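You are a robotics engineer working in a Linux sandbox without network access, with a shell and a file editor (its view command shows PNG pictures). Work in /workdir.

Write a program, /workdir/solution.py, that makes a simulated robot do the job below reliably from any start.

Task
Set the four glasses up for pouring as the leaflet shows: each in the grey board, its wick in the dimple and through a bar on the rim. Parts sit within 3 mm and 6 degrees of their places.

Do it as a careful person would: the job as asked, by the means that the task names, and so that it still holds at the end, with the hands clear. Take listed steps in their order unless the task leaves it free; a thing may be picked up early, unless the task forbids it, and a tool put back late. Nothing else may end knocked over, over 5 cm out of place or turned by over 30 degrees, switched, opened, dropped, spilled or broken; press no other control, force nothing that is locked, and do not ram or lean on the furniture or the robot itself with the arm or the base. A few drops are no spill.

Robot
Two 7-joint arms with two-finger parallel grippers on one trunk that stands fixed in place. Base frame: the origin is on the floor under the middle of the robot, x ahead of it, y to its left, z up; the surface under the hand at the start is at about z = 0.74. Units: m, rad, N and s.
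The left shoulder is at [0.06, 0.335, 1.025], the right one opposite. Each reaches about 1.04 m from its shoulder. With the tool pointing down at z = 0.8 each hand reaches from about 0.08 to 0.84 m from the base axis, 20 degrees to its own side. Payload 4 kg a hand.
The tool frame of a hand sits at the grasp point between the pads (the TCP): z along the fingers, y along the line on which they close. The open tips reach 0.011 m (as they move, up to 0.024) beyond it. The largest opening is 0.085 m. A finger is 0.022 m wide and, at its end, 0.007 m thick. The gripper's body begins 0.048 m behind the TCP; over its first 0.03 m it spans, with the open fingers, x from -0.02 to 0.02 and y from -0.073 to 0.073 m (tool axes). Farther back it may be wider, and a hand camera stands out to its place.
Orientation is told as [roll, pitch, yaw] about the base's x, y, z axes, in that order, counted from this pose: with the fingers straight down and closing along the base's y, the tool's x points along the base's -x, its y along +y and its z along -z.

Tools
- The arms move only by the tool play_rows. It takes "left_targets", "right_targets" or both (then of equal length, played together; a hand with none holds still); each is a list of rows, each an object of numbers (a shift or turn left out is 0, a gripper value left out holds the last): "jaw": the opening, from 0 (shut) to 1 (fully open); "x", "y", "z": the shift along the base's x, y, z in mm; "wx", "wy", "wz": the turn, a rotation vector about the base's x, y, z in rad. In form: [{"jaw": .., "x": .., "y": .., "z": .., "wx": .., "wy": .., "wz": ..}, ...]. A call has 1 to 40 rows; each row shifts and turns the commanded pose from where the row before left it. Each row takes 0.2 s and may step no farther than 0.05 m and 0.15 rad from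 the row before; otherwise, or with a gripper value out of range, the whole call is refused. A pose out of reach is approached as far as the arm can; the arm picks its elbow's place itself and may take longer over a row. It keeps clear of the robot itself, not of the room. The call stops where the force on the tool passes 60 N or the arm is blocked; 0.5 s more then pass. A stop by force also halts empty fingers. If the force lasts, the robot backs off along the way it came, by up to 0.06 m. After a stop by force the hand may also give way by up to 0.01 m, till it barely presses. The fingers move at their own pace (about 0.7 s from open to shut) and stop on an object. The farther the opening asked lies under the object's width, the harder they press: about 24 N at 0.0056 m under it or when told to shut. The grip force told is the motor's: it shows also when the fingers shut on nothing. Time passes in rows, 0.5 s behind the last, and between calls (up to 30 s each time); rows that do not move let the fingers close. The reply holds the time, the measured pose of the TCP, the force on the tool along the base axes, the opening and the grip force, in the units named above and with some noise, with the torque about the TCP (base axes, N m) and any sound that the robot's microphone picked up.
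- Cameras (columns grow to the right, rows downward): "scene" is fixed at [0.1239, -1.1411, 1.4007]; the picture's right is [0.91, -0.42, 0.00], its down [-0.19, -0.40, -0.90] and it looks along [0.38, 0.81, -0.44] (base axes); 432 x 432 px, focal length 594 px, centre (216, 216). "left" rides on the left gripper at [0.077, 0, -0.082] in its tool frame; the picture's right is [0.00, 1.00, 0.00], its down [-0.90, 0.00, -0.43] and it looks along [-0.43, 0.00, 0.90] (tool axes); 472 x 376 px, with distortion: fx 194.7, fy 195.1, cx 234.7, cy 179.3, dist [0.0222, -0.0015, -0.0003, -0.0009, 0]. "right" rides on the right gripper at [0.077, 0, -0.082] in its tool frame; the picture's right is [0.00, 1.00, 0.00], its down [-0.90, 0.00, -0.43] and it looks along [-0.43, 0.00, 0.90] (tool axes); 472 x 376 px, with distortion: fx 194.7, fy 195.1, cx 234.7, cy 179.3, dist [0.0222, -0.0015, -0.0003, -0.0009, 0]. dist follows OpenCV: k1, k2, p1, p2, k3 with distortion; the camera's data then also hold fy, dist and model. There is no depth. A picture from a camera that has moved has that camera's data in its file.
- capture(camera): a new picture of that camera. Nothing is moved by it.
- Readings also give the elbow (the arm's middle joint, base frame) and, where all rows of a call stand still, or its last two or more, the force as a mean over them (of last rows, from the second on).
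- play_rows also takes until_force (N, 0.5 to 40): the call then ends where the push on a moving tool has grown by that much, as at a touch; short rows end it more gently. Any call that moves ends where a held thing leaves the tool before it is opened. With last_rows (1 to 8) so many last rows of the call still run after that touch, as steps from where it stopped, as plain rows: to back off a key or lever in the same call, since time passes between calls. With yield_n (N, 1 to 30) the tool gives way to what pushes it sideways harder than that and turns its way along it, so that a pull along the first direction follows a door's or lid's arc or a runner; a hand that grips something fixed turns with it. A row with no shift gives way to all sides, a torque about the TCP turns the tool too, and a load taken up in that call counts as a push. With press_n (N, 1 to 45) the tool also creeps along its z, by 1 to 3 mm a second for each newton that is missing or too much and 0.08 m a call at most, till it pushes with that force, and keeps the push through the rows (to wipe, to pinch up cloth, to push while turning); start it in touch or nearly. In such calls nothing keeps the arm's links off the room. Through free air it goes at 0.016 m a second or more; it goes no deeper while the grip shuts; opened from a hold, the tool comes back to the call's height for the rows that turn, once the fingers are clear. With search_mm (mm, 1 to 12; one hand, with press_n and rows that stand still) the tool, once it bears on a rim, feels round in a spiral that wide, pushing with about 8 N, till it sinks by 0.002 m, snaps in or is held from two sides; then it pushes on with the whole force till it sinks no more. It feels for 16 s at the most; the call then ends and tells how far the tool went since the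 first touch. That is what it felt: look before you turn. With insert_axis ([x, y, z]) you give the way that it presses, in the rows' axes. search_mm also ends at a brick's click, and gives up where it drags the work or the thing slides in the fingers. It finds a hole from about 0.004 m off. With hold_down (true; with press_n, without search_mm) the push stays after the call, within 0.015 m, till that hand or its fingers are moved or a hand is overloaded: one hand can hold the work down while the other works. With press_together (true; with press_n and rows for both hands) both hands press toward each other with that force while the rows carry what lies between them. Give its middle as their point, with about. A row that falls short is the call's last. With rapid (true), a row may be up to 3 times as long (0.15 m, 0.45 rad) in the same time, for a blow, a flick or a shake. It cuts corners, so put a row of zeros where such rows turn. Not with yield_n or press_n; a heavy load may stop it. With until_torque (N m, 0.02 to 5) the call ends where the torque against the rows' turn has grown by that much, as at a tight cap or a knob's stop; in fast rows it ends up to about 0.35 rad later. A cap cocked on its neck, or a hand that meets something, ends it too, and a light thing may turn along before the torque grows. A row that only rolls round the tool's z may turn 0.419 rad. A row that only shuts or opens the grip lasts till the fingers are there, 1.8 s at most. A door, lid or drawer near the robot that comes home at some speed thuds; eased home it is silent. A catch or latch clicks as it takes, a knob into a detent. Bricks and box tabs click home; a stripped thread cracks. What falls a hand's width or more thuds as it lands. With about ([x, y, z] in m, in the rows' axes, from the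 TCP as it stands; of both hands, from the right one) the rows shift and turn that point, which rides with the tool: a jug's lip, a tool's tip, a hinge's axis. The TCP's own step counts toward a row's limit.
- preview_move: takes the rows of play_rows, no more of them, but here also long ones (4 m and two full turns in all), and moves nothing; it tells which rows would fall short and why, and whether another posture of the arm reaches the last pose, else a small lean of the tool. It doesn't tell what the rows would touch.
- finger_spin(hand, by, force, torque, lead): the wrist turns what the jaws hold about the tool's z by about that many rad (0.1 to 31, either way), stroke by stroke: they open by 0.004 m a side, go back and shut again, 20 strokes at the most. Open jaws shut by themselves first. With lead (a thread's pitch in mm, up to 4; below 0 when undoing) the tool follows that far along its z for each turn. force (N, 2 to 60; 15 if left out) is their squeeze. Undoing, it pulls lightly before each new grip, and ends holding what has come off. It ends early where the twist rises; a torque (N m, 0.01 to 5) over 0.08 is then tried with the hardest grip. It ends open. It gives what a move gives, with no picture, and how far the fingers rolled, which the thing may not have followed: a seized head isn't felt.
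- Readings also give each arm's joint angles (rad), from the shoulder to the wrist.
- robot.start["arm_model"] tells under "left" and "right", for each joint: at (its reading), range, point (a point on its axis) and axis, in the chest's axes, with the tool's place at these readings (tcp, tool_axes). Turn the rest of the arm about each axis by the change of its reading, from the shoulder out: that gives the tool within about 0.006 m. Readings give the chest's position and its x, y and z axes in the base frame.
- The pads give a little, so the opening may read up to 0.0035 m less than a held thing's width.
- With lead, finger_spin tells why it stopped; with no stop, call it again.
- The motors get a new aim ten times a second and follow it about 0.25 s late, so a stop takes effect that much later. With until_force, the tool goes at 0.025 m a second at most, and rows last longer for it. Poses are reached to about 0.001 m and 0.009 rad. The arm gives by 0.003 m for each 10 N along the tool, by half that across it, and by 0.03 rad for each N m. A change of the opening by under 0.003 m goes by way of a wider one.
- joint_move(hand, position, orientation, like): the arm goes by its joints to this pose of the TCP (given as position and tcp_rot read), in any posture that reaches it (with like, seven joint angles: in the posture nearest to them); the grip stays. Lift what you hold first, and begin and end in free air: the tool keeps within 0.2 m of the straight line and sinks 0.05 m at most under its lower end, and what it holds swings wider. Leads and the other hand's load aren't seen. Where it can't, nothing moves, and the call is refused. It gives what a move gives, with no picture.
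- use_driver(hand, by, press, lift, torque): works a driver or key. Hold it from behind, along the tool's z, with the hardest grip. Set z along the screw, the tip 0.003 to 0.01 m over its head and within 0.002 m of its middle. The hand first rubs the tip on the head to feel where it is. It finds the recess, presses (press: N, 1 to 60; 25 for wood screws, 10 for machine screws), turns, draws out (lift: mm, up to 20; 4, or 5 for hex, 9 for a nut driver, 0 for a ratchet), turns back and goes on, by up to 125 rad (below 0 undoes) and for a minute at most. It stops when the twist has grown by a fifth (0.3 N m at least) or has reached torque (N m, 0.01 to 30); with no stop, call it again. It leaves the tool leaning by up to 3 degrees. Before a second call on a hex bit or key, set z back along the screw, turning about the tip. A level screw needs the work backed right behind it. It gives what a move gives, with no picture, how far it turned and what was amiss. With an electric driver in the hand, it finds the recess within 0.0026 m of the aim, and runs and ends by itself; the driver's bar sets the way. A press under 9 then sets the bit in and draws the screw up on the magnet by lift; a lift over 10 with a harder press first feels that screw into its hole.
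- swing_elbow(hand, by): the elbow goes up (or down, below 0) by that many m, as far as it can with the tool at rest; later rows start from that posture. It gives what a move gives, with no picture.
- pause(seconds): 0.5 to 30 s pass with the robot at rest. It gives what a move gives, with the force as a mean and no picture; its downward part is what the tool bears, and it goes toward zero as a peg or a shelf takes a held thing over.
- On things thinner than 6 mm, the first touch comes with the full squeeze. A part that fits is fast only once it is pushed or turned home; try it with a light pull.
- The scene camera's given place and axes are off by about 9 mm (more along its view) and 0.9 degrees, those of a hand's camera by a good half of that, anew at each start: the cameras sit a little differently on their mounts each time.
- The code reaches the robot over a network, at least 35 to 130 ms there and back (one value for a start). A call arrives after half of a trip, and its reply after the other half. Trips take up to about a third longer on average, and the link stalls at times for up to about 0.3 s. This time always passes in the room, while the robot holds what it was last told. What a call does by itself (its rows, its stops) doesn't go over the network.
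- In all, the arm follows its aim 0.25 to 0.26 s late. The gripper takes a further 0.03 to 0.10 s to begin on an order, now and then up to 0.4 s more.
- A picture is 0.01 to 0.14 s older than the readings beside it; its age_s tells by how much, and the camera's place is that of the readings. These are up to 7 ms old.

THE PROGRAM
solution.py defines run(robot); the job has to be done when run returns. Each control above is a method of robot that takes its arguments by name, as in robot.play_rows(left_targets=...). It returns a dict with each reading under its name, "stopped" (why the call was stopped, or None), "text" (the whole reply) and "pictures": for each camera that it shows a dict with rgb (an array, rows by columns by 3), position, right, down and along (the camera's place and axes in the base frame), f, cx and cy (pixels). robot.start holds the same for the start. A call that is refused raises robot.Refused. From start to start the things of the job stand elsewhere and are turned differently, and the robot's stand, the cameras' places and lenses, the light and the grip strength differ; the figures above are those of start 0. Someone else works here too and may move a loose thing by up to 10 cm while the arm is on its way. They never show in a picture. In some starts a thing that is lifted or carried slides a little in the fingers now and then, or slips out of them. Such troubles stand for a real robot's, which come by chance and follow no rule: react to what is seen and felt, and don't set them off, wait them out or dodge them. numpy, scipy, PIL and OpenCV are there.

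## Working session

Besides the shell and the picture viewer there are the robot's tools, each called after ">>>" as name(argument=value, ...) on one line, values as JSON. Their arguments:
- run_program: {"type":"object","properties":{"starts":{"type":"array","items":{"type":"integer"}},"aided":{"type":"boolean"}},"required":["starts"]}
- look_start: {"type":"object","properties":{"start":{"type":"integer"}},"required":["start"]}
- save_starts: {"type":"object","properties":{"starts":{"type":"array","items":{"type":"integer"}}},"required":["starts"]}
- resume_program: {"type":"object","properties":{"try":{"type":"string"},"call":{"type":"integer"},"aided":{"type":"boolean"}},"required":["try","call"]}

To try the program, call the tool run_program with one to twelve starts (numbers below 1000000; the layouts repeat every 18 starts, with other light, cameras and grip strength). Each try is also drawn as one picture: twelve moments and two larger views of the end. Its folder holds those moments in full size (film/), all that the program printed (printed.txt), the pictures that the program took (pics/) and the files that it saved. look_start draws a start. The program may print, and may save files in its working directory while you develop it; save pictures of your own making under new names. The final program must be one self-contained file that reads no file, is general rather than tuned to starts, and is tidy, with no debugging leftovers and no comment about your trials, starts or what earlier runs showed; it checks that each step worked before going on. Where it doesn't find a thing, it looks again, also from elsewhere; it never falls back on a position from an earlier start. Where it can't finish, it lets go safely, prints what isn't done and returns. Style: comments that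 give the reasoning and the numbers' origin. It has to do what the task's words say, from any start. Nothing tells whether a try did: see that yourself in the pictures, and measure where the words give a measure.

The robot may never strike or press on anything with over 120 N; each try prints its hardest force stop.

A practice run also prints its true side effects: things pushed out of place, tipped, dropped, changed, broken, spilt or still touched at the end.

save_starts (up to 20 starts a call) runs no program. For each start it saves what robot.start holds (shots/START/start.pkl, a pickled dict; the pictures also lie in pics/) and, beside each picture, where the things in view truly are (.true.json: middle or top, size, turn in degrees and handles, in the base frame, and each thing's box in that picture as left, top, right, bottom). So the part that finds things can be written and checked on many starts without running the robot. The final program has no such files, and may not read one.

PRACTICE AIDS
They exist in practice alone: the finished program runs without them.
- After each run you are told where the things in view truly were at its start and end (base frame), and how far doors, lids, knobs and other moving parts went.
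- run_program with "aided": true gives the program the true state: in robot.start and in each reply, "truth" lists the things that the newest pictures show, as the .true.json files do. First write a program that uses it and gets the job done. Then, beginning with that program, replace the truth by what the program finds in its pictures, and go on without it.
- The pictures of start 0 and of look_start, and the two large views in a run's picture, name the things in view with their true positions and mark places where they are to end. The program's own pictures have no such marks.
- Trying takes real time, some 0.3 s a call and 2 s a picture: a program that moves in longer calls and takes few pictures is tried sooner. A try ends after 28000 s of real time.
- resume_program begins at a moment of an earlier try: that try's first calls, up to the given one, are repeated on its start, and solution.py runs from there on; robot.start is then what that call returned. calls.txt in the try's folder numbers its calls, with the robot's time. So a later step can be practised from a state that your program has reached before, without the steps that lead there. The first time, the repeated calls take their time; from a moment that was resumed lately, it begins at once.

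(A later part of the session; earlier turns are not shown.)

View /workdir/v/scenes0.png

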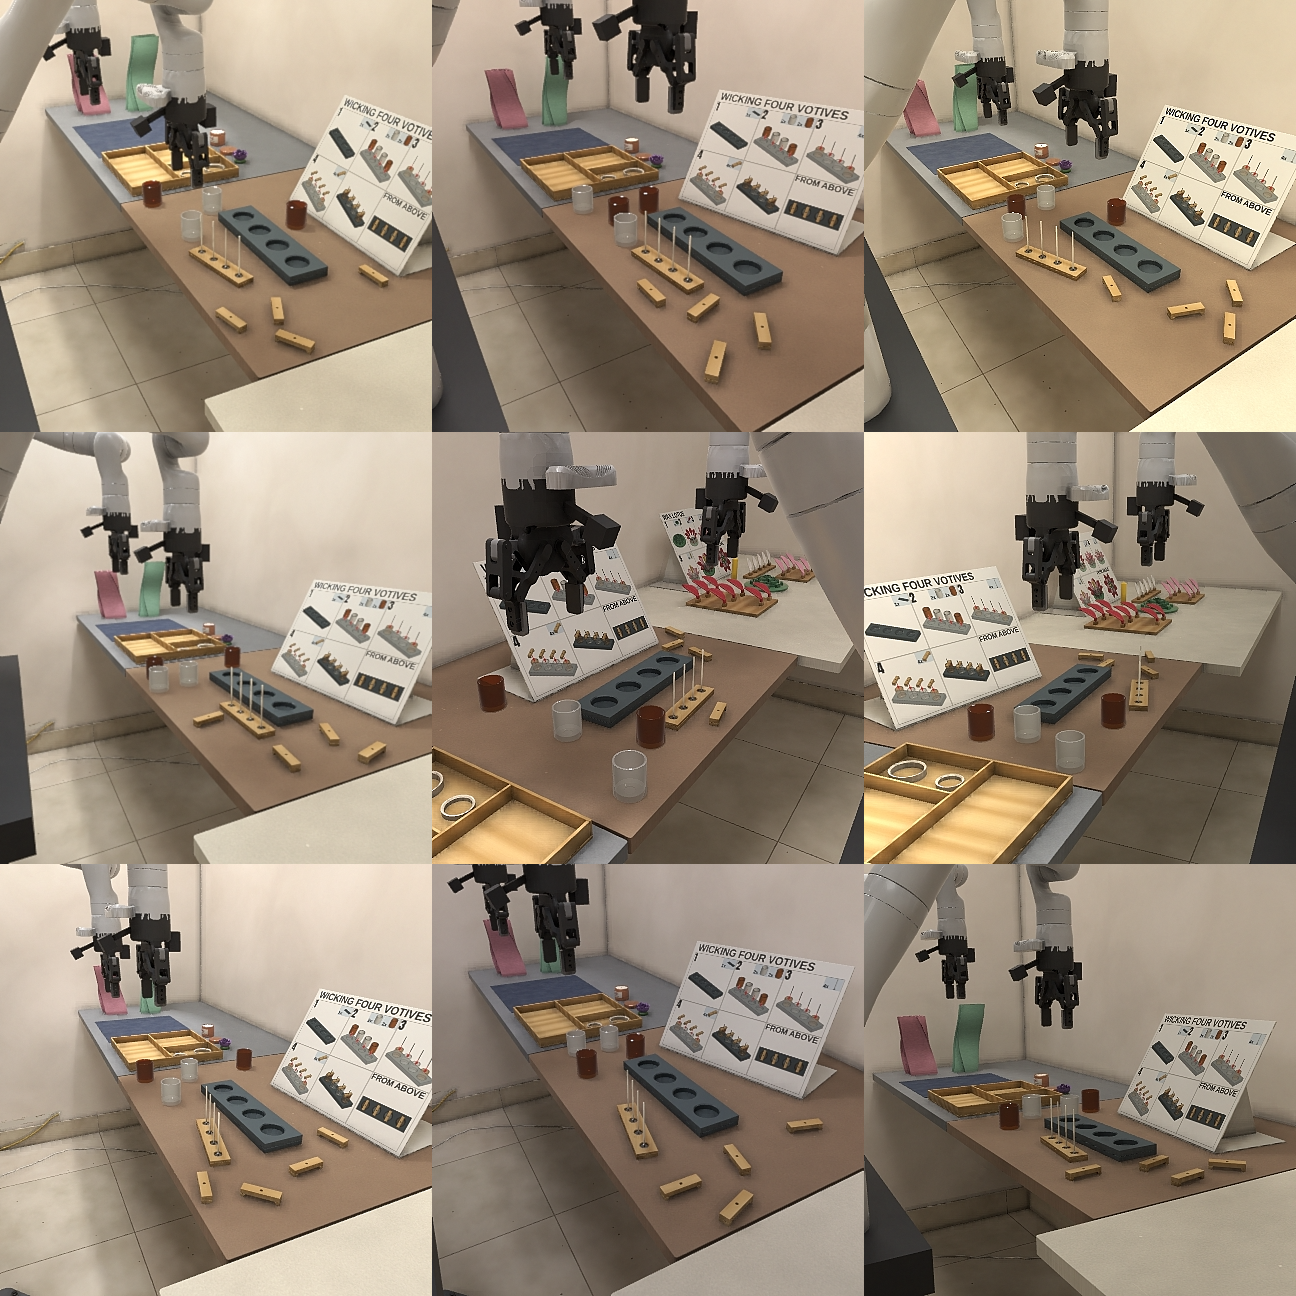

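View /workdir/v/scenes1.png

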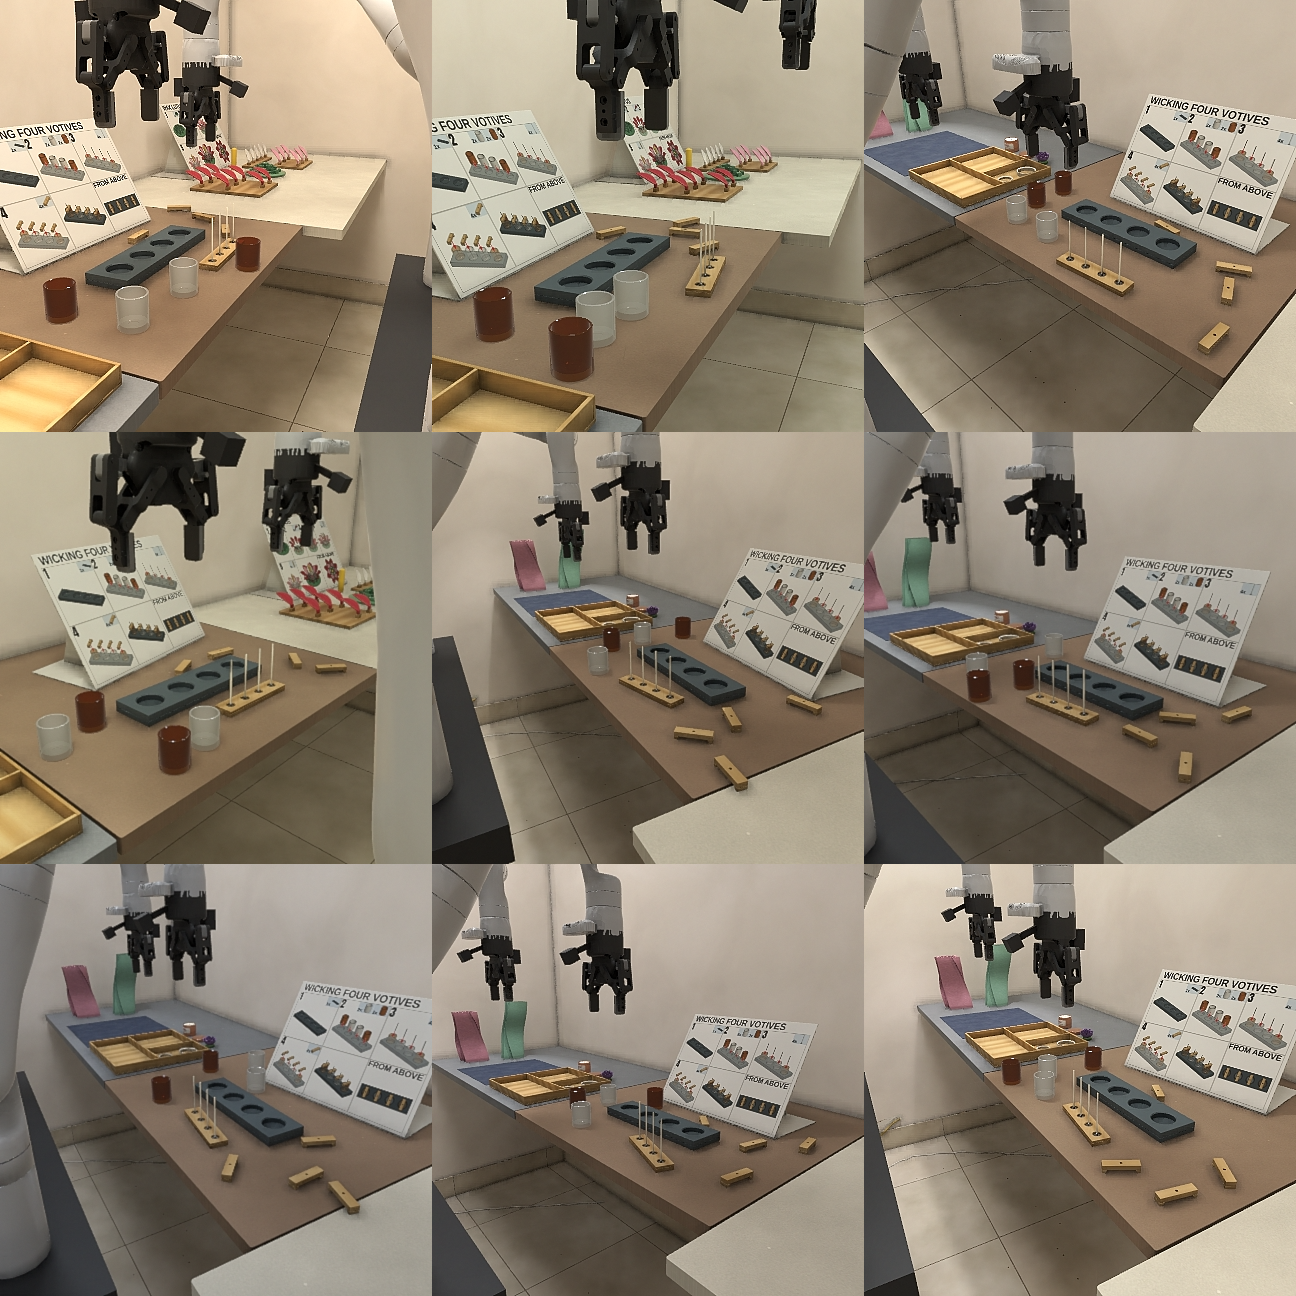

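View /workdir/v/s0.png

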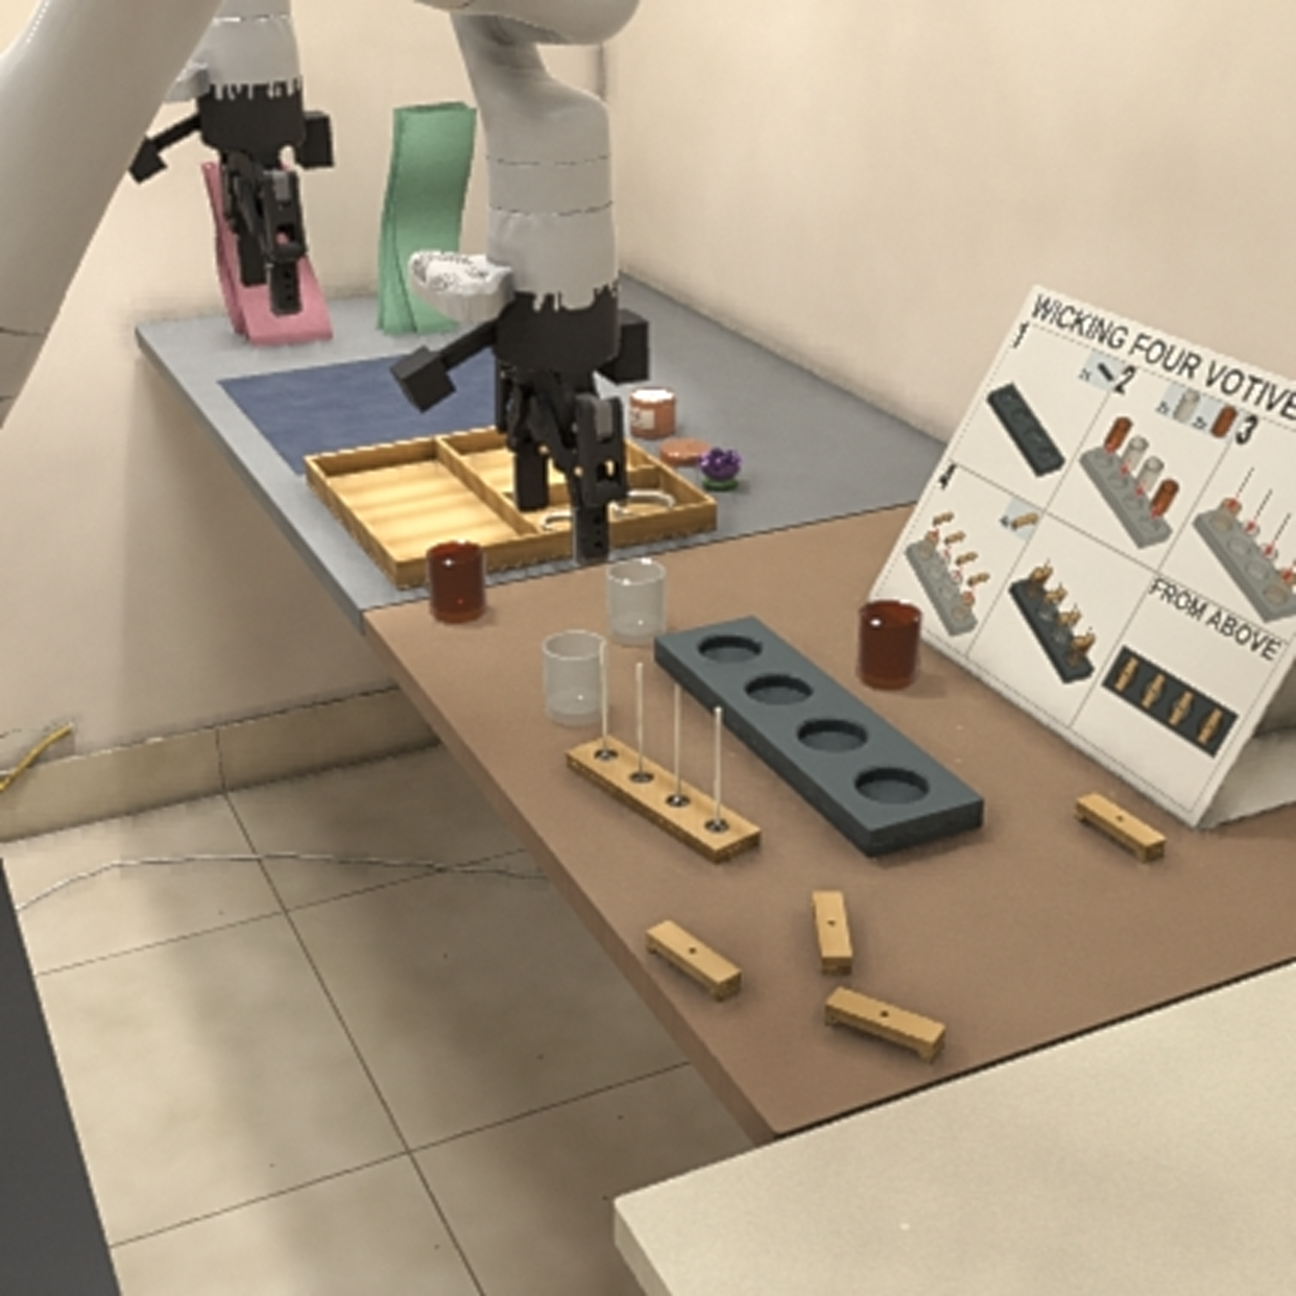

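```bash
cd /workdir; cat > dump.py <<'E'
import json,pickle,numpy as np
for i in range(18):
    T={}
    for c in ['scene','left','right']:
        for t in json.load(open(f'shots/{i}/pics/000_{c}.true.json'))['things']:
            T[(t['name'],tuple(t['centre']))]=t
    d=pickle.load(open(f'shots/{i}/start.pkl','rb'))
    print('==',i,d['left_position'],d['right_position'],d['left_tcp_rot'],d['right_tcp_rot'],d['chest position'],d['chest axes'][0], 'f',d['pictures']['right']['f'],d['pictures']['right']['rgb'].shape)
    names=sorted(set(k[0] for k in T))
    for n in names:
        ts=[t for k,t in T.items() if k[0]==n]
        print('  ',n,ts[0]['size'],ts[0]['foot_top_z'],' '.join(f"({t['centre'][0]:.3f},{t['centre'][1]:.3f},{t['yaw']:.0f})" for t in ts))
E
python3 dump.py
```

```text
== 0 [0.4287, 0.1664, 1.0561] [0.5043, -0.2025, 0.9889] [0.0, 0.0, 0.0] [0.0, 0.0, 0.0] [-0.0001, 0.0, 1.0248] [1.0, 0.0, 0.0] f 194.7 (376, 472, 3)
   amber glass [0.05, 0.049, 0.058] [0.74, 0.798] (0.575,0.211,-14) (0.842,-0.060,80)
   frosted glass [0.05, 0.049, 0.058] [0.74, 0.798] (0.595,-0.002,153) (0.696,0.104,-132)
   pouring board [0.33, 0.092, 0.025] [0.74, 0.765] (0.730,-0.120,-90)
   tabbed wick [0.015, 0.015, 0.095] [0.748, 0.843] (0.577,-0.096,-77) (0.587,-0.137,-77) (0.596,-0.178,-77) (0.605,-0.219,-77)
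   wick bar [0.068, 0.018, 0.015] [0.74, 0.755] (0.615,-0.353,-116) (0.525,-0.341,103) (0.596,-0.444,122) (0.853,-0.334,94)
   wick rest [0.17, 0.04, 0.013] [0.74, 0.753] (0.591,-0.157,-77)
== 1 [0.5003, 0.2119, 1.0534] [0.4682, -0.276, 1.0707] [0.0, 0.0, 0.0] [0.0, 0.0, 0.0] [-0.0001, -0.0, 1.0248] [1.0, -0.0002, 0.0] f 194.7 (376, 472, 3)
   amber glass [0.05, 0.049, 0.058] [0.74, 0.798] (0.532,-0.015,-136) (0.624,0.004,149)
   frosted glass [0.05, 0.049, 0.058] [0.74, 0.798] (0.487,0.091,-91) (0.502,-0.105,3)
   gift tray [0.3, 0.32, 0.03] [0.74, 0.77] (0.602,0.325,-90)
   pouring board [0.33, 0.092, 0.025] [0.74, 0.765] (0.630,-0.220,-90)
   purple wax rose [0.045, 0.044, 0.037] [0.74, 0.777] (0.820,0.280,-90)
   tabbed wick [0.015, 0.015, 0.095] [0.748, 0.843] (0.505,-0.181,-83) (0.510,-0.223,-83) (0.515,-0.265,-83) (0.520,-0.307,-83)
   wick bar [0.068, 0.018, 0.015] [0.74, 0.755] (0.499,-0.380,-163) (0.542,-0.470,53) (0.446,-0.300,90) (0.440,-0.484,40)
   wick rest [0.17, 0.04, 0.013] [0.74, 0.753] (0.512,-0.244,-83)
== 2 [0.5227, 0.1478, 0.9968] [0.5092, -0.2749, 1.0333] [0.0, 0.0, 0.004] [0.0, -0.002, 0.0] [0.0, 0.0001, 1.0251] [1.0, 0.0, 0.0] f 194.7 (376, 472, 3)
   amber glass [0.05, 0.049, 0.058] [0.74, 0.798] (0.728,-0.107,-159) (0.526,0.067,-76)
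   frosted glass [0.05, 0.049, 0.058] [0.74, 0.798] (0.624,0.078,-116) (0.467,-0.027,116)
   gift tray [0.3, 0.32, 0.03] [0.74, 0.77] (0.602,0.325,-90)
   pouring board [0.33, 0.092, 0.025] [0.74, 0.765] (0.630,-0.220,-90)
   purple wax rose [0.045, 0.044, 0.037] [0.74, 0.777] (0.820,0.280,-90)
   tabbed wick [0.015, 0.015, 0.095] [0.748, 0.843] (0.457,-0.123,-70) (0.472,-0.162,-70) (0.486,-0.201,-70) (0.501,-0.241,-70)
   wick bar [0.068, 0.018, 0.015] [0.74, 0.755] (0.629,-0.546,-143) (0.720,-0.487,-131) (0.530,-0.336,-110) (0.601,-0.470,159)
   wick rest [0.17, 0.04, 0.013] [0.74, 0.753] (0.479,-0.182,-70)
== 3 [0.4442, 0.1191, 1.0384] [0.4823, -0.2506, 0.9903] [0.0, 0.0, 0.0] [0.0, 0.0, 0.0] [0.0, 0.0001, 1.0248] [1.0, -0.0002, 0.0] f 194.7 (376, 472, 3)
   amber glass [0.05, 0.049, 0.058] [0.74, 0.798] (0.756,0.033,-109) (0.505,0.028,-117)
   frosted glass [0.05, 0.049, 0.058] [0.74, 0.798] (0.486,-0.062,63) (0.573,-0.055,146)
   gift tray [0.3, 0.32, 0.03] [0.74, 0.77] (0.652,0.325,-90)
   pouring board [0.33, 0.092, 0.025] [0.74, 0.765] (0.680,-0.220,-90)
   tabbed wick [0.015, 0.015, 0.095] [0.748, 0.843] (0.591,-0.262,-90) (0.591,-0.304,-90) (0.590,-0.346,-90) (0.590,-0.388,-90)
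   wick bar [0.068, 0.018, 0.015] [0.74, 0.755] (0.516,-0.298,8) (0.569,-0.500,-96) (0.699,-0.464,67) (0.720,-0.553,14)
   wick rest [0.17, 0.04, 0.013] [0.74, 0.753] (0.590,-0.325,-90)
== 4 [0.4991, 0.2154, 1.0309] [0.4866, -0.2425, 1.0267] [0.0, 0.0, 0.0] [0.0, -0.002, 0.0] [-0.0001, -0.0, 1.0247] [1.0, -0.0002, 0.0] f 194.7 (376, 472, 3)
   amber glass [0.05, 0.049, 0.058] [0.74, 0.798] (0.501,-0.011,166) (0.832,0.045,137)
   frosted glass [0.05, 0.049, 0.058] [0.74, 0.798] (0.637,0.049,-3) (0.454,0.123,-136)
   gift tray [0.3, 0.32, 0.03] [0.74, 0.77] (0.602,0.375,-90)
   leaflet [0.42, 0.193, 0.265] [0.74, 1.005] (0.848,-0.223,-95)
   pouring board [0.33, 0.092, 0.025] [0.74, 0.765] (0.630,-0.170,-90)
   tabbed wick [0.015, 0.015, 0.095] [0.748, 0.843] (0.499,-0.086,-87) (0.501,-0.128,-87) (0.503,-0.170,-87) (0.505,-0.212,-87)
   wick bar [0.068, 0.018, 0.015] [0.74, 0.755] (0.439,-0.150,-78) (0.734,-0.508,-23) (0.603,-0.402,-21) (0.687,-0.416,77)
   wick rest [0.17, 0.04, 0.013] [0.74, 0.753] (0.502,-0.149,-87)
== 5 [0.483, 0.2493, 1.0432] [0.4409, -0.1304, 1.0604] [0.0, 0.0, 0.0] [0.002, -0.002, 0.0] [0.0001, -0.0003, 1.0248] [1.0, -0.0002, 0.0] f 194.7 (376, 472, 3)
   amber glass [0.05, 0.049, 0.058] [0.74, 0.798] (0.478,-0.006,-94) (0.689,0.146,12)
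   frosted glass [0.05, 0.049, 0.058] [0.74, 0.798] (0.482,0.197,164) (0.605,0.120,35)
   gift tray [0.3, 0.32, 0.03] [0.74, 0.77] (0.602,0.425,-90)
   pouring board [0.33, 0.092, 0.025] [0.74, 0.765] (0.630,-0.120,-90)
   tabbed wick [0.015, 0.015, 0.095] [0.748, 0.843] (0.460,-0.115,-74) (0.471,-0.155,-74) (0.483,-0.195,-74) (0.495,-0.236,-74)
   wick bar [0.068, 0.018, 0.015] [0.74, 0.755] (0.688,-0.406,11) (0.541,-0.471,-65) (0.504,-0.335,138) (0.623,-0.349,-96)
   wick rest [0.17, 0.04, 0.013] [0.74, 0.753] (0.477,-0.175,-74)
== 6 [0.5052, 0.2002, 0.9929] [0.5228, -0.1483, 1.0347] [0.0, 0.0, 0.0] [0.0, 0.0, 0.0] [0.0001, 0.0002, 1.0248] [1.0, -0.0002, 0.0] f 194.7 (376, 472, 3)
   amber glass [0.05, 0.049, 0.058] [0.74, 0.798] (0.569,0.140,-23) (0.886,0.122,-131)
   frosted glass [0.05, 0.049, 0.058] [0.74, 0.798] (0.592,-0.028,-52) (0.690,0.097,174)
   gift tray [0.3, 0.32, 0.03] [0.74, 0.77] (0.702,0.375,-90)
   pouring board [0.33, 0.092, 0.025] [0.74, 0.765] (0.730,-0.170,-90)
   tabbed wick [0.015, 0.015, 0.095] [0.748, 0.843] (0.620,-0.191,-103) (0.610,-0.232,-103) (0.601,-0.273,-103) (0.592,-0.314,-103)
   wick bar [0.068, 0.018, 0.015] [0.74, 0.755] (0.729,-0.412,3) (0.847,-0.346,-78) (0.610,-0.445,134) (0.530,-0.389,-106)
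   wick rest [0.17, 0.04, 0.013] [0.74, 0.753] (0.606,-0.252,-103)
== 7 [0.4409, 0.3184, 1.0543] [0.4395, -0.136, 1.0667] [0.0, -0.002, 0.0] [0.002, -0.002, 0.0] [-0.0002, 0.0001, 1.0247] [1.0, -0.0002, 0.0] f 194.7 (376, 472, 3)
   amber glass [0.05, 0.049, 0.058] [0.74, 0.798] (0.547,0.066,-150) (0.695,0.097,-125)
   frosted glass [0.05, 0.049, 0.058] [0.74, 0.798] (0.659,0.182,-65) (0.570,0.197,179)
   gift tray [0.3, 0.32, 0.03] [0.74, 0.77] (0.652,0.425,-90)
   pouring board [0.33, 0.092, 0.025] [0.74, 0.765] (0.680,-0.120,-90)
   tabbed wick [0.015, 0.015, 0.095] [0.748, 0.843] (0.554,-0.142,-104) (0.544,-0.183,-104) (0.534,-0.224,-104) (0.524,-0.265,-104)
   wick bar [0.068, 0.018, 0.015] [0.74, 0.755] (0.649,-0.373,79) (0.526,-0.384,-2) (0.831,-0.357,-17) (0.576,-0.462,19)
   wick rest [0.17, 0.04, 0.013] [0.74, 0.753] (0.539,-0.204,-104)
== 8 [0.4573, 0.2938, 1.0664] [0.5223, -0.1503, 1.0128] [0.0, 0.0, 0.0] [0.0, 0.0, 0.0] [-0.0002, 0.0, 1.0248] [1.0, -0.0002, 0.0] f 194.7 (376, 472, 3)
   amber glass [0.05, 0.049, 0.058] [0.74, 0.798] (0.514,0.097,-6) (0.778,0.146,-60)
   frosted glass [0.05, 0.049, 0.058] [0.74, 0.798] (0.691,0.108,-167) (0.611,0.173,38)
   gift tray [0.3, 0.32, 0.03] [0.74, 0.77] (0.602,0.425,-90)
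   leaflet [0.42, 0.193, 0.265] [0.74, 1.005] (0.893,-0.145,-96)
   pouring board [0.33, 0.092, 0.025] [0.74, 0.765] (0.630,-0.120,-90)
   tabbed wick [0.015, 0.015, 0.095] [0.748, 0.843] (0.537,-0.087,-96) (0.533,-0.129,-96) (0.528,-0.171,-96) (0.524,-0.213,-96)
   wick bar [0.068, 0.018, 0.015] [0.74, 0.755] (0.485,-0.316,-177) (0.627,-0.439,-173) (0.734,-0.426,133) (0.626,-0.343,-166)
   wick rest [0.17, 0.04, 0.013] [0.74, 0.753] (0.530,-0.150,-96)
== 9 [0.4382, 0.1391, 1.0705] [0.5525, -0.2968, 0.9887] [0.0, 0.0, 0.0] [0.0, 0.0, 0.0] [0.0001, -0.0001, 1.0248] [1.0, 0.0, 0.0] f 194.7 (376, 472, 3)
   amber glass [0.05, 0.049, 0.058] [0.74, 0.798] (0.433,-0.258,89) (0.632,0.061,122)
   frosted glass [0.05, 0.049, 0.058] [0.74, 0.798] (0.510,0.043,-167) (0.496,-0.100,-117)
   gift tray [0.3, 0.32, 0.03] [0.74, 0.77] (0.602,0.325,-90)
   leaflet [0.42, 0.193, 0.265] [0.74, 1.005] (0.889,-0.259,-94)
   pouring board [0.33, 0.092, 0.025] [0.74, 0.765] (0.630,-0.220,-90)
   tabbed wick [0.015, 0.015, 0.095] [0.748, 0.843] (0.500,-0.234,-88) (0.501,-0.276,-88) (0.503,-0.318,-88) (0.504,-0.360,-88)
   wick bar [0.068, 0.018, 0.015] [0.74, 0.755] (0.557,-0.443,-65) (0.759,-0.587,28) (0.656,-0.529,163) (0.727,-0.319,-89)
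   wick rest [0.17, 0.04, 0.013] [0.74, 0.753] (0.502,-0.297,-88)
== 10 [0.4993, 0.2144, 1.033] [0.429, -0.1654, 1.0901] [0.0, 0.0, 0.0] [0.0, 0.0, 0.0] [0.0001, -0.0002, 1.025] [1.0, -0.0002, 0.0] f 194.7 (376, 472, 3)
   amber glass [0.05, 0.049, 0.058] [0.74, 0.798] (0.760,0.107,132) (0.614,0.151,94)
   frosted glass [0.05, 0.049, 0.058] [0.74, 0.798] (0.628,0.068,30) (0.620,-0.022,116)
   gift tray [0.3, 0.32, 0.03] [0.74, 0.77] (0.702,0.375,-90)
   tabbed wick [0.015, 0.015, 0.095] [0.748, 0.843] (0.555,-0.139,-82) (0.561,-0.181,-82) (0.567,-0.222,-82) (0.573,-0.264,-82)
   wick bar [0.068, 0.018, 0.015] [0.74, 0.755] (0.615,-0.342,64) (0.687,-0.431,2) (0.712,-0.511,-118) (0.833,-0.370,64)
   wick rest [0.17, 0.04, 0.013] [0.74, 0.753] (0.564,-0.202,-82)
== 11 [0.4989, 0.2153, 0.9856] [0.4864, -0.2431, 1.004] [0.0, 0.0, 0.0] [0.0, -0.002, -0.002] [-0.0001, -0.0001, 1.0251] [1.0, -0.0002, 0.0] f 194.7 (376, 472, 3)
   amber glass [0.05, 0.049, 0.058] [0.74, 0.798] (0.694,0.051,147) (0.801,0.057,-44)
   frosted glass [0.05, 0.049, 0.058] [0.74, 0.798] (0.596,-0.100,21) (0.604,0.021,-36)
   gift tray [0.3, 0.32, 0.03] [0.74, 0.77] (0.702,0.325,-90)
   pouring board [0.33, 0.092, 0.025] [0.74, 0.765] (0.730,-0.220,-90)
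   tabbed wick [0.015, 0.015, 0.095] [0.748, 0.843] (0.555,-0.215,-87) (0.557,-0.257,-87) (0.559,-0.299,-87) (0.562,-0.341,-87)
   wick bar [0.068, 0.018, 0.015] [0.74, 0.755] (0.811,-0.286,78) (0.762,-0.478,116) (0.688,-0.502,22) (0.557,-0.542,-2)
   wick rest [0.17, 0.04, 0.013] [0.74, 0.753] (0.558,-0.278,-87)
== 12 [0.4128, 0.2025, 1.0835] [0.5102, -0.1874, 1.0506] [0.0, 0.0, 0.0] [0.0, 0.0, 0.0] [0.0, -0.0001, 1.0247] [1.0, -0.0002, 0.0] f 194.7 (376, 472, 3)
   amber glass [0.05, 0.049, 0.058] [0.74, 0.798] (0.514,0.096,-79) (0.713,0.107,-61)
   frosted glass [0.05, 0.049, 0.058] [0.74, 0.798] (0.526,0.017,141) (0.681,0.197,-111)
   pouring board [0.33, 0.092, 0.025] [0.74, 0.765] (0.680,-0.120,-90)
   tabbed wick [0.015, 0.015, 0.095] [0.748, 0.843] (0.571,-0.103,-91) (0.570,-0.145,-91) (0.569,-0.187,-91) (0.569,-0.229,-91)
   wick bar [0.068, 0.018, 0.015] [0.74, 0.755] (0.528,-0.405,50) (0.616,-0.392,134) (0.778,-0.183,116) (0.778,-0.311,-101)
   wick rest [0.17, 0.04, 0.013] [0.74, 0.753] (0.570,-0.166,-91)
== 13 [0.4974, 0.2186, 0.9933] [0.5047, -0.2018, 1.054] [0.0, 0.0, 0.0] [0.0, -0.002, -0.002] [-0.0002, 0.0001, 1.0248] [1.0, -0.0002, 0.0] f 194.7 (376, 472, 3)
   amber glass [0.05, 0.049, 0.058] [0.74, 0.798] (0.787,0.080,84) (0.552,0.087,161)
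   frosted glass [0.05, 0.049, 0.058] [0.74, 0.798] (0.458,-0.043,87) (0.653,0.091,84)
   gift tray [0.3, 0.32, 0.03] [0.74, 0.77] (0.602,0.375,-90)
   pouring board [0.33, 0.092, 0.025] [0.74, 0.765] (0.630,-0.170,-90)
   purple wax rose [0.045, 0.044, 0.037] [0.74, 0.777] (0.820,0.330,-90)
   tabbed wick [0.015, 0.015, 0.095] [0.748, 0.843] (0.495,-0.152,-76) (0.505,-0.192,-76) (0.515,-0.233,-76) (0.525,-0.274,-76)
   wick bar [0.068, 0.018, 0.015] [0.74, 0.755] (0.743,-0.430,101) (0.489,-0.412,137) (0.476,-0.527,-98) (0.581,-0.403,-113)
   wick rest [0.17, 0.04, 0.013] [0.74, 0.753] (0.510,-0.213,-76)
== 14 [0.4944, 0.2257, 1.0609] [0.5026, -0.2073, 1.0381] [0.0, 0.0, 0.0] [0.0, -0.002, -0.002] [0.0001, -0.0002, 1.0249] [1.0, -0.0002, 0.0] f 194.7 (376, 472, 3)
   amber glass [0.05, 0.049, 0.058] [0.74, 0.798] (0.425,-0.038,141) (0.537,-0.044,80)
   frosted glass [0.05, 0.049, 0.058] [0.74, 0.798] (0.734,0.095,178) (0.484,0.073,-155)
   gift tray [0.3, 0.32, 0.03] [0.74, 0.77] (0.602,0.375,-90)
   leaflet [0.42, 0.193, 0.265] [0.74, 1.005] (0.860,-0.201,-91)
   pouring board [0.33, 0.092, 0.025] [0.74, 0.765] (0.630,-0.170,-90)
   tabbed wick [0.015, 0.015, 0.095] [0.748, 0.843] (0.509,-0.141,-84) (0.513,-0.183,-84) (0.517,-0.225,-84) (0.521,-0.266,-84)
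   wick bar [0.068, 0.018, 0.015] [0.74, 0.755] (0.540,-0.391,-90) (0.516,-0.508,34) (0.647,-0.392,126) (0.747,-0.458,-8)
   wick rest [0.17, 0.04, 0.013] [0.74, 0.753] (0.515,-0.204,-84)
== 15 [0.4864, 0.242, 1.0408] [0.438, -0.1399, 1.0705] [0.0, 0.0, 0.0] [0.0, 0.0, 0.0] [0.0001, -0.0001, 1.0249] [1.0, -0.0002, 0.0] f 194.7 (376, 472, 3)
   amber glass [0.05, 0.049, 0.058] [0.74, 0.798] (0.442,0.044,59) (0.653,0.166,152)
   frosted glass [0.05, 0.049, 0.058] [0.74, 0.798] (0.683,-0.028,75) (0.771,0.093,-33)
   gift tray [0.3, 0.32, 0.03] [0.74, 0.77] (0.552,0.425,-90)
   pouring board [0.33, 0.092, 0.025] [0.74, 0.765] (0.580,-0.120,-90)
   purple wax rose [0.045, 0.044, 0.037] [0.74, 0.777] (0.770,0.380,-90)
   tabbed wick [0.015, 0.015, 0.095] [0.748, 0.843] (0.470,-0.084,-98) (0.465,-0.126,-98) (0.459,-0.167,-98) (0.453,-0.209,-98)
   wick bar [0.068, 0.018, 0.015] [0.74, 0.755] (0.424,-0.314,-134) (0.523,-0.410,3) (0.627,-0.328,-24) (0.539,-0.482,-105)
   wick rest [0.17, 0.04, 0.013] [0.74, 0.753] (0.462,-0.147,-98)
== 16 [0.4281, 0.1679, 1.0675] [0.5073, -0.195, 1.0526] [0.0, 0.0, 0.0] [0.0, -0.002, -0.002] [0.0, -0.0, 1.0248] [1.0, -0.0002, 0.0] f 194.7 (376, 472, 3)
   amber glass [0.05, 0.049, 0.058] [0.74, 0.798] (0.605,0.104,-148) (0.781,-0.043,170)
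   frosted glass [0.05, 0.049, 0.058] [0.74, 0.798] (0.538,-0.026,-41) (0.699,0.080,-174)
   gift tray [0.3, 0.32, 0.03] [0.74, 0.77] (0.652,0.375,-90)
   pouring board [0.33, 0.092, 0.025] [0.74, 0.765] (0.680,-0.170,-90)
   tabbed wick [0.015, 0.015, 0.095] [0.748, 0.843] (0.573,-0.223,-110) (0.559,-0.263,-110) (0.544,-0.302,-110) (0.530,-0.342,-110)
   wick bar [0.068, 0.018, 0.015] [0.74, 0.755] (0.779,-0.239,49) (0.749,-0.411,169) (0.841,-0.491,11) (0.598,-0.479,171)
   wick rest [0.17, 0.04, 0.013] [0.74, 0.753] (0.551,-0.282,-110)
== 17 [0.5004, 0.2118, 1.0522] [0.5012, -0.2103, 1.0129] [0.0, 0.0, 0.0] [0.0, 0.0, 0.0] [0.0001, -0.0, 1.0248] [1.0, -0.0002, 0.0] f 194.7 (376, 472, 3)
   amber glass [0.05, 0.049, 0.058] [0.74, 0.798] (0.498,0.053,132) (0.741,0.033,76)
   frosted glass [0.05, 0.049, 0.058] [0.74, 0.798] (0.535,-0.070,-109) (0.595,0.034,129)
   gift tray [0.3, 0.32, 0.03] [0.74, 0.77] (0.652,0.325,-90)
   pouring board [0.33, 0.092, 0.025] [0.74, 0.765] (0.680,-0.220,-90)
   tabbed wick [0.015, 0.015, 0.095] [0.748, 0.843] (0.554,-0.184,-98) (0.548,-0.225,-98) (0.542,-0.267,-98) (0.536,-0.308,-98)
   wick bar [0.068, 0.018, 0.015] [0.74, 0.755] (0.659,-0.521,-120) (0.548,-0.522,-11) (0.517,-0.416,150) (0.777,-0.210,-118)
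   wick rest [0.17, 0.04, 0.013] [0.74, 0.753] (0.545,-0.246,-98)
```

>>> look_start(start=13)

```text
time: 0.0
left_position: [0.4974, 0.2186, 0.9933]
left_tcp_rot: [0.0, 0.0, 0.0]
left_contact_force: [0.3, -0.1, 0.1]
left_wrist_torque: [0.02, 0.01, -0.01]
left_finger_gap: 0.085
left_gripper_force: 0.1
left_joint angles: [-0.182, 0.464, -0.648, 1.534, 0.29, 1.241, 2.632]
left_elbow: [0.2409, 0.3725, 1.4023]
right_position: [0.5047, -0.2018, 1.054]
right_tcp_rot: [0.0, -0.002, -0.002]
right_contact_force: [-0.5, 0.0, 0.0]
right_wrist_torque: [0.01, 0.03, 0.01]
right_finger_gap: 0.0849
right_gripper_force: 0.0
right_joint angles: [-0.244, 0.504, -0.873, 1.349, 0.38, 1.459, 2.534]
right_elbow: [0.2491, -0.3872, 1.3942]
chest position: [-0.0002, 0.0001, 1.0248]
chest axes: [[1.0, -0.0002, 0.0], [0.0002, 1.0, 0.0], [0.0, 0.0, 1.0]]
pictures: runs/002_start13/pics/000_scene.png, runs/002_start13/pics/000_right.png, runs/002_start13/pics/000_left.png
```

View /workdir/runs/002_start13/pics/000_right.png

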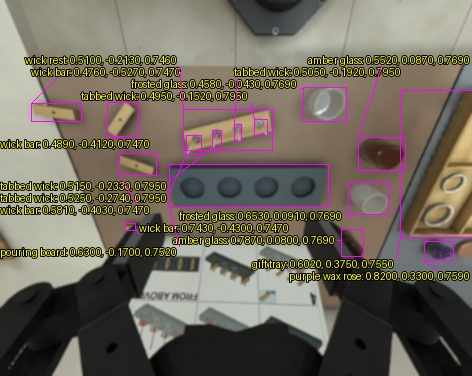

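```bash
cd /workdir; mkdir -p dev; cat > dev/lib0.py <<'E'
import numpy as np, pickle, cv2
from scipy.spatial.transform import Rotation as Ro
R0=np.diag([-1.,1,-1])
def rot(rpy): return Ro.from_euler('xyz',rpy).as_matrix()@R0
class Bot:
    def __init__(s,robot):
        s.r=robot; s.last=robot.start; s.n=0; s.log=[]
    def pose(s,h): return np.array(s.last[h+'_position']), rot(s.last[h+'_tcp_rot'])
    def call(s,name,**k):
        o=getattr(s.r,name)(**k); s.last={**s.last,**o}; return o
    def move(s,h,p,R=None,jaw=None,step=0.04,**k):
        p0,Rc=s.pose(h)
        if R is None: R=Rc
        d=np.array(p)-p0; w=Ro.from_matrix(R@Rc.T).as_rotvec()
        n=int(max(1,np.ceil(np.linalg.norm(d)/step),np.ceil(np.linalg.norm(w)/0.13)))
        row=dict(x=d[0]*1e3/n,y=d[1]*1e3/n,z=d[2]*1e3/n,wx=w[0]/n,wy=w[1]/n,wz=w[2]/n)
        row={a:float(b) for a,b in row.items()}
        if jaw is not None: row['jaw']=jaw
        o=s.call('play_rows',**{h+'_targets':[row]*n},**k)
        p1,R1=s.pose(h)
        print('move',h,np.round(p,4),'err mm',np.round((p1-p)*1e3,1),'rot',np.round(Ro.from_matrix(R1@R.T).as_rotvec(),3),o['stopped'],'F',o[h+'_contact_force'],'gap',o[h+'_finger_gap'],'t',o['time'],list(o.get('pictures',{})))
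        return o
    def jaw(s,h,j,n=1):
        o=s.call('play_rows',**{h+'_targets':[dict(jaw=j)]*n})
        print('jaw',j,o[h+'_finger_gap'],o[h+'_gripper_force'],o['time']); return o
    def cap(s,c,tag):
        o=s.call('capture',camera=c)
        pickle.dump(s.last,open(f'{tag}.pkl','wb'))
        return o['pictures'][c]
    def look(s,h,target,dist,rpy,tag):
        R=rot(rpy)
        cam=np.array(target)-R@np.array([-0.43,0,0.903])*dist
        s.move(h,cam-R@np.array([0.077,0,-0.082]),R)
        return s.cap(h,tag)
E
cat dev/lib0.py > solution.py; cat >> solution.py <<'E'
def run(robot):
    b=Bot(robot)
    print(robot.start.keys())
    h='right'
    o=b.move(h,[0.55,-0.2,1.0]); print(o['text']); print(o.keys())
    b.move(h,[0.60,-0.2,0.98],rot([0,-0.7,0])); b.cap(h,'leaf0')
    print(b.last['text'])
    b.move(h,[0.74,-0.12,0.94],rot([0,-0.7,0])); b.cap(h,'leaf1')
    b.move(h,[0.74,-0.30,0.94],rot([0,-0.7,0])); b.cap(h,'leaf2')
    b.move(h,[0.72,-0.30,0.88],rot([0,-0.7,0])); b.cap(h,'leaf3')
    b.move(h,[0.72,-0.18,0.88],rot([0,-0.7,0])); b.cap(h,'leaf4')
    b.move(h,[0.60,-0.2,0.98],rot([0,0,0]))
    b.move(h,[0.637,0.049,0.9]); b.move(h,[0.68,0.049,0.83]); b.cap(h,'glass0')
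    b.move(h,[0.637,0.049,0.83]); b.cap(h,'glass1')
    b.move(h,[0.637,0.049,0.9]);b.move(h,[0.55,-0.011,0.9]);b.move(h,[0.55,-0.011,0.83]); b.cap(h,'glass2')
    b.move(h,[0.55,-0.011,0.9]);b.move(h,[0.501,-0.128,0.9]); b.cap(h,'wick0')
    b.move(h,[0.501,-0.128,0.86]); b.cap(h,'wick1')
    b.move(h,[0.63,-0.2,0.9]); b.move(h,[0.66,-0.2,0.82]); b.cap(h,'board0')
    b.move(h,[0.64,-0.41,0.85]); b.move(h,[0.64,-0.41,0.78]); b.cap(h,'bar0')
    b.move(h,[0.64,-0.41,0.85])
    b.move(h,[0.62,-0.48,0.80],rot([0,-0.7,0])); b.cap(h,'bar1')
    b.move(h,[0.6,-0.3,1.0],rot([0,0,0]))
E
```

```text
(no output)
```

>>> run_program(starts=[4], aided=true)

```text
start 4: the program ran to its end; ended at 42 s after 36 calls; force stops 0; side effects: none; picture: runs/003_start4/film.png
truly, at the start (base frame, m): amber glass middle [0.501, -0.011, 0.769], turned 166.0 degrees; tabbed wick middle [0.499, -0.086, 0.795], turned -87.0 degrees; wick bar middle [0.439, -0.15, 0.747], turned -78.0 degrees; frosted glass middle [0.637, 0.049, 0.769], turned -3.0 degrees; tabbed wick middle [0.501, -0.128, 0.795], turned -87.0 degrees; wick bar middle [0.734, -0.508, 0.747], turned -23.0 degrees; frosted glass middle [0.454, 0.123, 0.769], turned -136.0 degrees; tabbed wick middle [0.503, -0.17, 0.795], turned -87.0 degrees; wick bar middle [0.603, -0.402, 0.747], turned -21.0 degrees; amber glass middle [0.832, 0.045, 0.769], turned 137.0 degrees; tabbed wick middle [0.505, -0.212, 0.795], turned -87.0 degrees; wick bar middle [0.687, -0.416, 0.747], turned 77.0 degrees; wick rest middle [0.502, -0.149, 0.746], turned -87.0 degrees; pouring board middle [0.63, -0.17, 0.752], turned -90.0 degrees; gift tray middle [0.602, 0.375, 0.755], turned -90.0 degrees; leaflet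 middle [0.848, -0.223, 0.873], turned -95.0 degrees
truly, at the end (base frame, m): amber glass middle [0.501, -0.011, 0.769], turned 166.0 degrees; tabbed wick middle [0.499, -0.086, 0.795], turned -87.0 degrees; wick bar middle [0.439, -0.15, 0.747], turned -78.0 degrees; frosted glass middle [0.637, 0.049, 0.769], turned -3.0 degrees; tabbed wick middle [0.501, -0.128, 0.795], turned -87.0 degrees; wick bar middle [0.734, -0.508, 0.747], turned -23.0 degrees; frosted glass middle [0.454, 0.123, 0.769], turned -136.0 degrees; tabbed wick middle [0.503, -0.17, 0.795], turned -87.0 degrees; wick bar middle [0.603, -0.402, 0.747], turned -21.0 degrees; amber glass middle [0.832, 0.045, 0.769], turned 137.0 degrees; tabbed wick middle [0.505, -0.212, 0.795], turned -87.0 degrees; wick bar middle [0.687, -0.416, 0.747], turned 77.0 degrees; pouring board middle [0.63, -0.17, 0.752], turned -90.0 degrees; leaflet middle [0.848, -0.223, 0.873], turned -95.0 degrees; wick rest middle [0.502, -0.149, 0.746], turned -87.0 degrees; gift tray middle [0.602, 0.375, 0.755], turned -90.0 degrees
.94] err mm [0.4 0.7 1.1] rot [ 0.003 -0.003  0.001] None F [-0.4, -0.3, 0.1] gap 0.0851 t 8.2 []
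move right [ 0.72 -0.3   0.88] err mm [-0.2  0.3 -0.9] rot [ 0.003 -0.003 -0.001] None F [0.2, -0.5, 0.0] gap 0.0851 t 9.7 []
move right [ 0.72 -0.18  0.88] err mm [ 1.2 -1.3 -0.3] rot [-0.004  0.005 -0.005] None F [0.7, 0.1, 0.5] gap 0.0851 t 11.1 []
move right [ 0.6  -0.2   0.98] err mm [-0.8  1.6 -0.1] rot [ 0.005 -0.001  0.005] None F [1.0, -0.5, 0.0] gap 0.0851 t 13.3 []
move right [0.637 0.049 0.9  ] err mm [ 1.3 -0.9  0. ] rot [-0.003  0.003 -0.001] None F [-0.1, -0.7, -1.0] gap 0.0851 t 15.3 []
move right [0.68  0.049 0.83 ] err mm [-0.8 -0.2 -0.6] rot [ 0.003  0.    -0.001] None F [-0.2, -0.8, -1.0] gap 0.0851 t 16.8 []
move right [0.637 0.049 0.83 ] err mm [ 0.7 -0.4  0.7] rot [-0.002 -0.006  0.001] None F [1.2, -1.0, 0.0] gap 0.0851 t 18.2 []
move right [0.637 0.049 0.9  ] err mm [-0.6  0.3 -0.1] rot [ 0.002  0.004 -0.001] None F [0.4, -1.0, -0.7] gap 0.0851 t 19.4 []
move right [ 0.55  -0.011  0.9  ] err mm [-0.5  1.4  1.2] rot [ 0.002 -0.005  0.001] None F [-0.7, 0.7, 0.6] gap 0.0851 t 20.7 []
move right [ 0.55  -0.011  0.83 ] err mm [ 0.4 -0.6 -0.4] rot [-0.003  0.005 -0.   ] None F [0.4, 0.0, 0.7] gap 0.0851 t 21.7 []
move right [ 0.55  -0.011  0.9  ] err mm [-0.6 -0.2 -0.4] rot [0.001 0.    0.   ] None F [-0.5, -0.2, -0.5] gap 0.0851 t 22.9 []
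move right [ 0.501 -0.128  0.9  ] err mm [-0.7  0.7  0.9] rot [ 0.002 -0.004 -0.001] None F [-1.2, -1.3, 0.7] gap 0.0851 t 24.3 []
move right [ 0.501 -0.128  0.86 ] err mm [ 0.8 -0.5 -0.4] rot [-0.004  0.004 -0.   ] None F [0.4, 1.2, 0.0] gap 0.0851 t 25.5 []
move right [ 0.63 -0.2   0.9 ] err mm [-0.6  0.1  0. ] rot [0. 0. 0.] None F [-0.9, 0.2, -0.8] gap 0.0851 t 27.8 []
move right [ 0.66 -0.2   0.82] err mm [ 1.5 -1.2 -0.4] rot [0.002 0.    0.   ] None F [0.3, -0.2, -1.1] gap 0.0851 t 29.8 []
move right [ 0.64 -0.41  0.85] err mm [-0.4  1.9 -0.7] rot [-0.002 -0.    -0.   ] None F [0.1, -0.1, -0.3] gap 0.0851 t 32.5 []
move right [ 0.64 -0.41  0.78] err mm [ 0.1 -1.3  1.3] rot [0.002 0.    0.   ] None F [-0.9, 0.2, -0.2] gap 0.0851 t 34.3 []
move right [ 0.64 -0.41  0.85] err mm [ 0.2 -0.5 -0.3] rot [0. 0. 0.] None F [0.2, -0.2, -1.2] gap 0.0851 t 35.5 []
move right [ 0.62 -0.48  0.8 ] err mm [-1.   1.   0.2] rot [ 0.002 -0.002  0.001] None F [-0.3, 0.6, -0.4] gap 0.0851 t 38.1 []
move right [ 0.6 -0.3  1. ] err mm [ 0.3 -1.  -0.5] rot [-0.005  0.002  0.   ] None F [1.1, -0.4, 0.7] gap 0.0851 t 42.0 []
```

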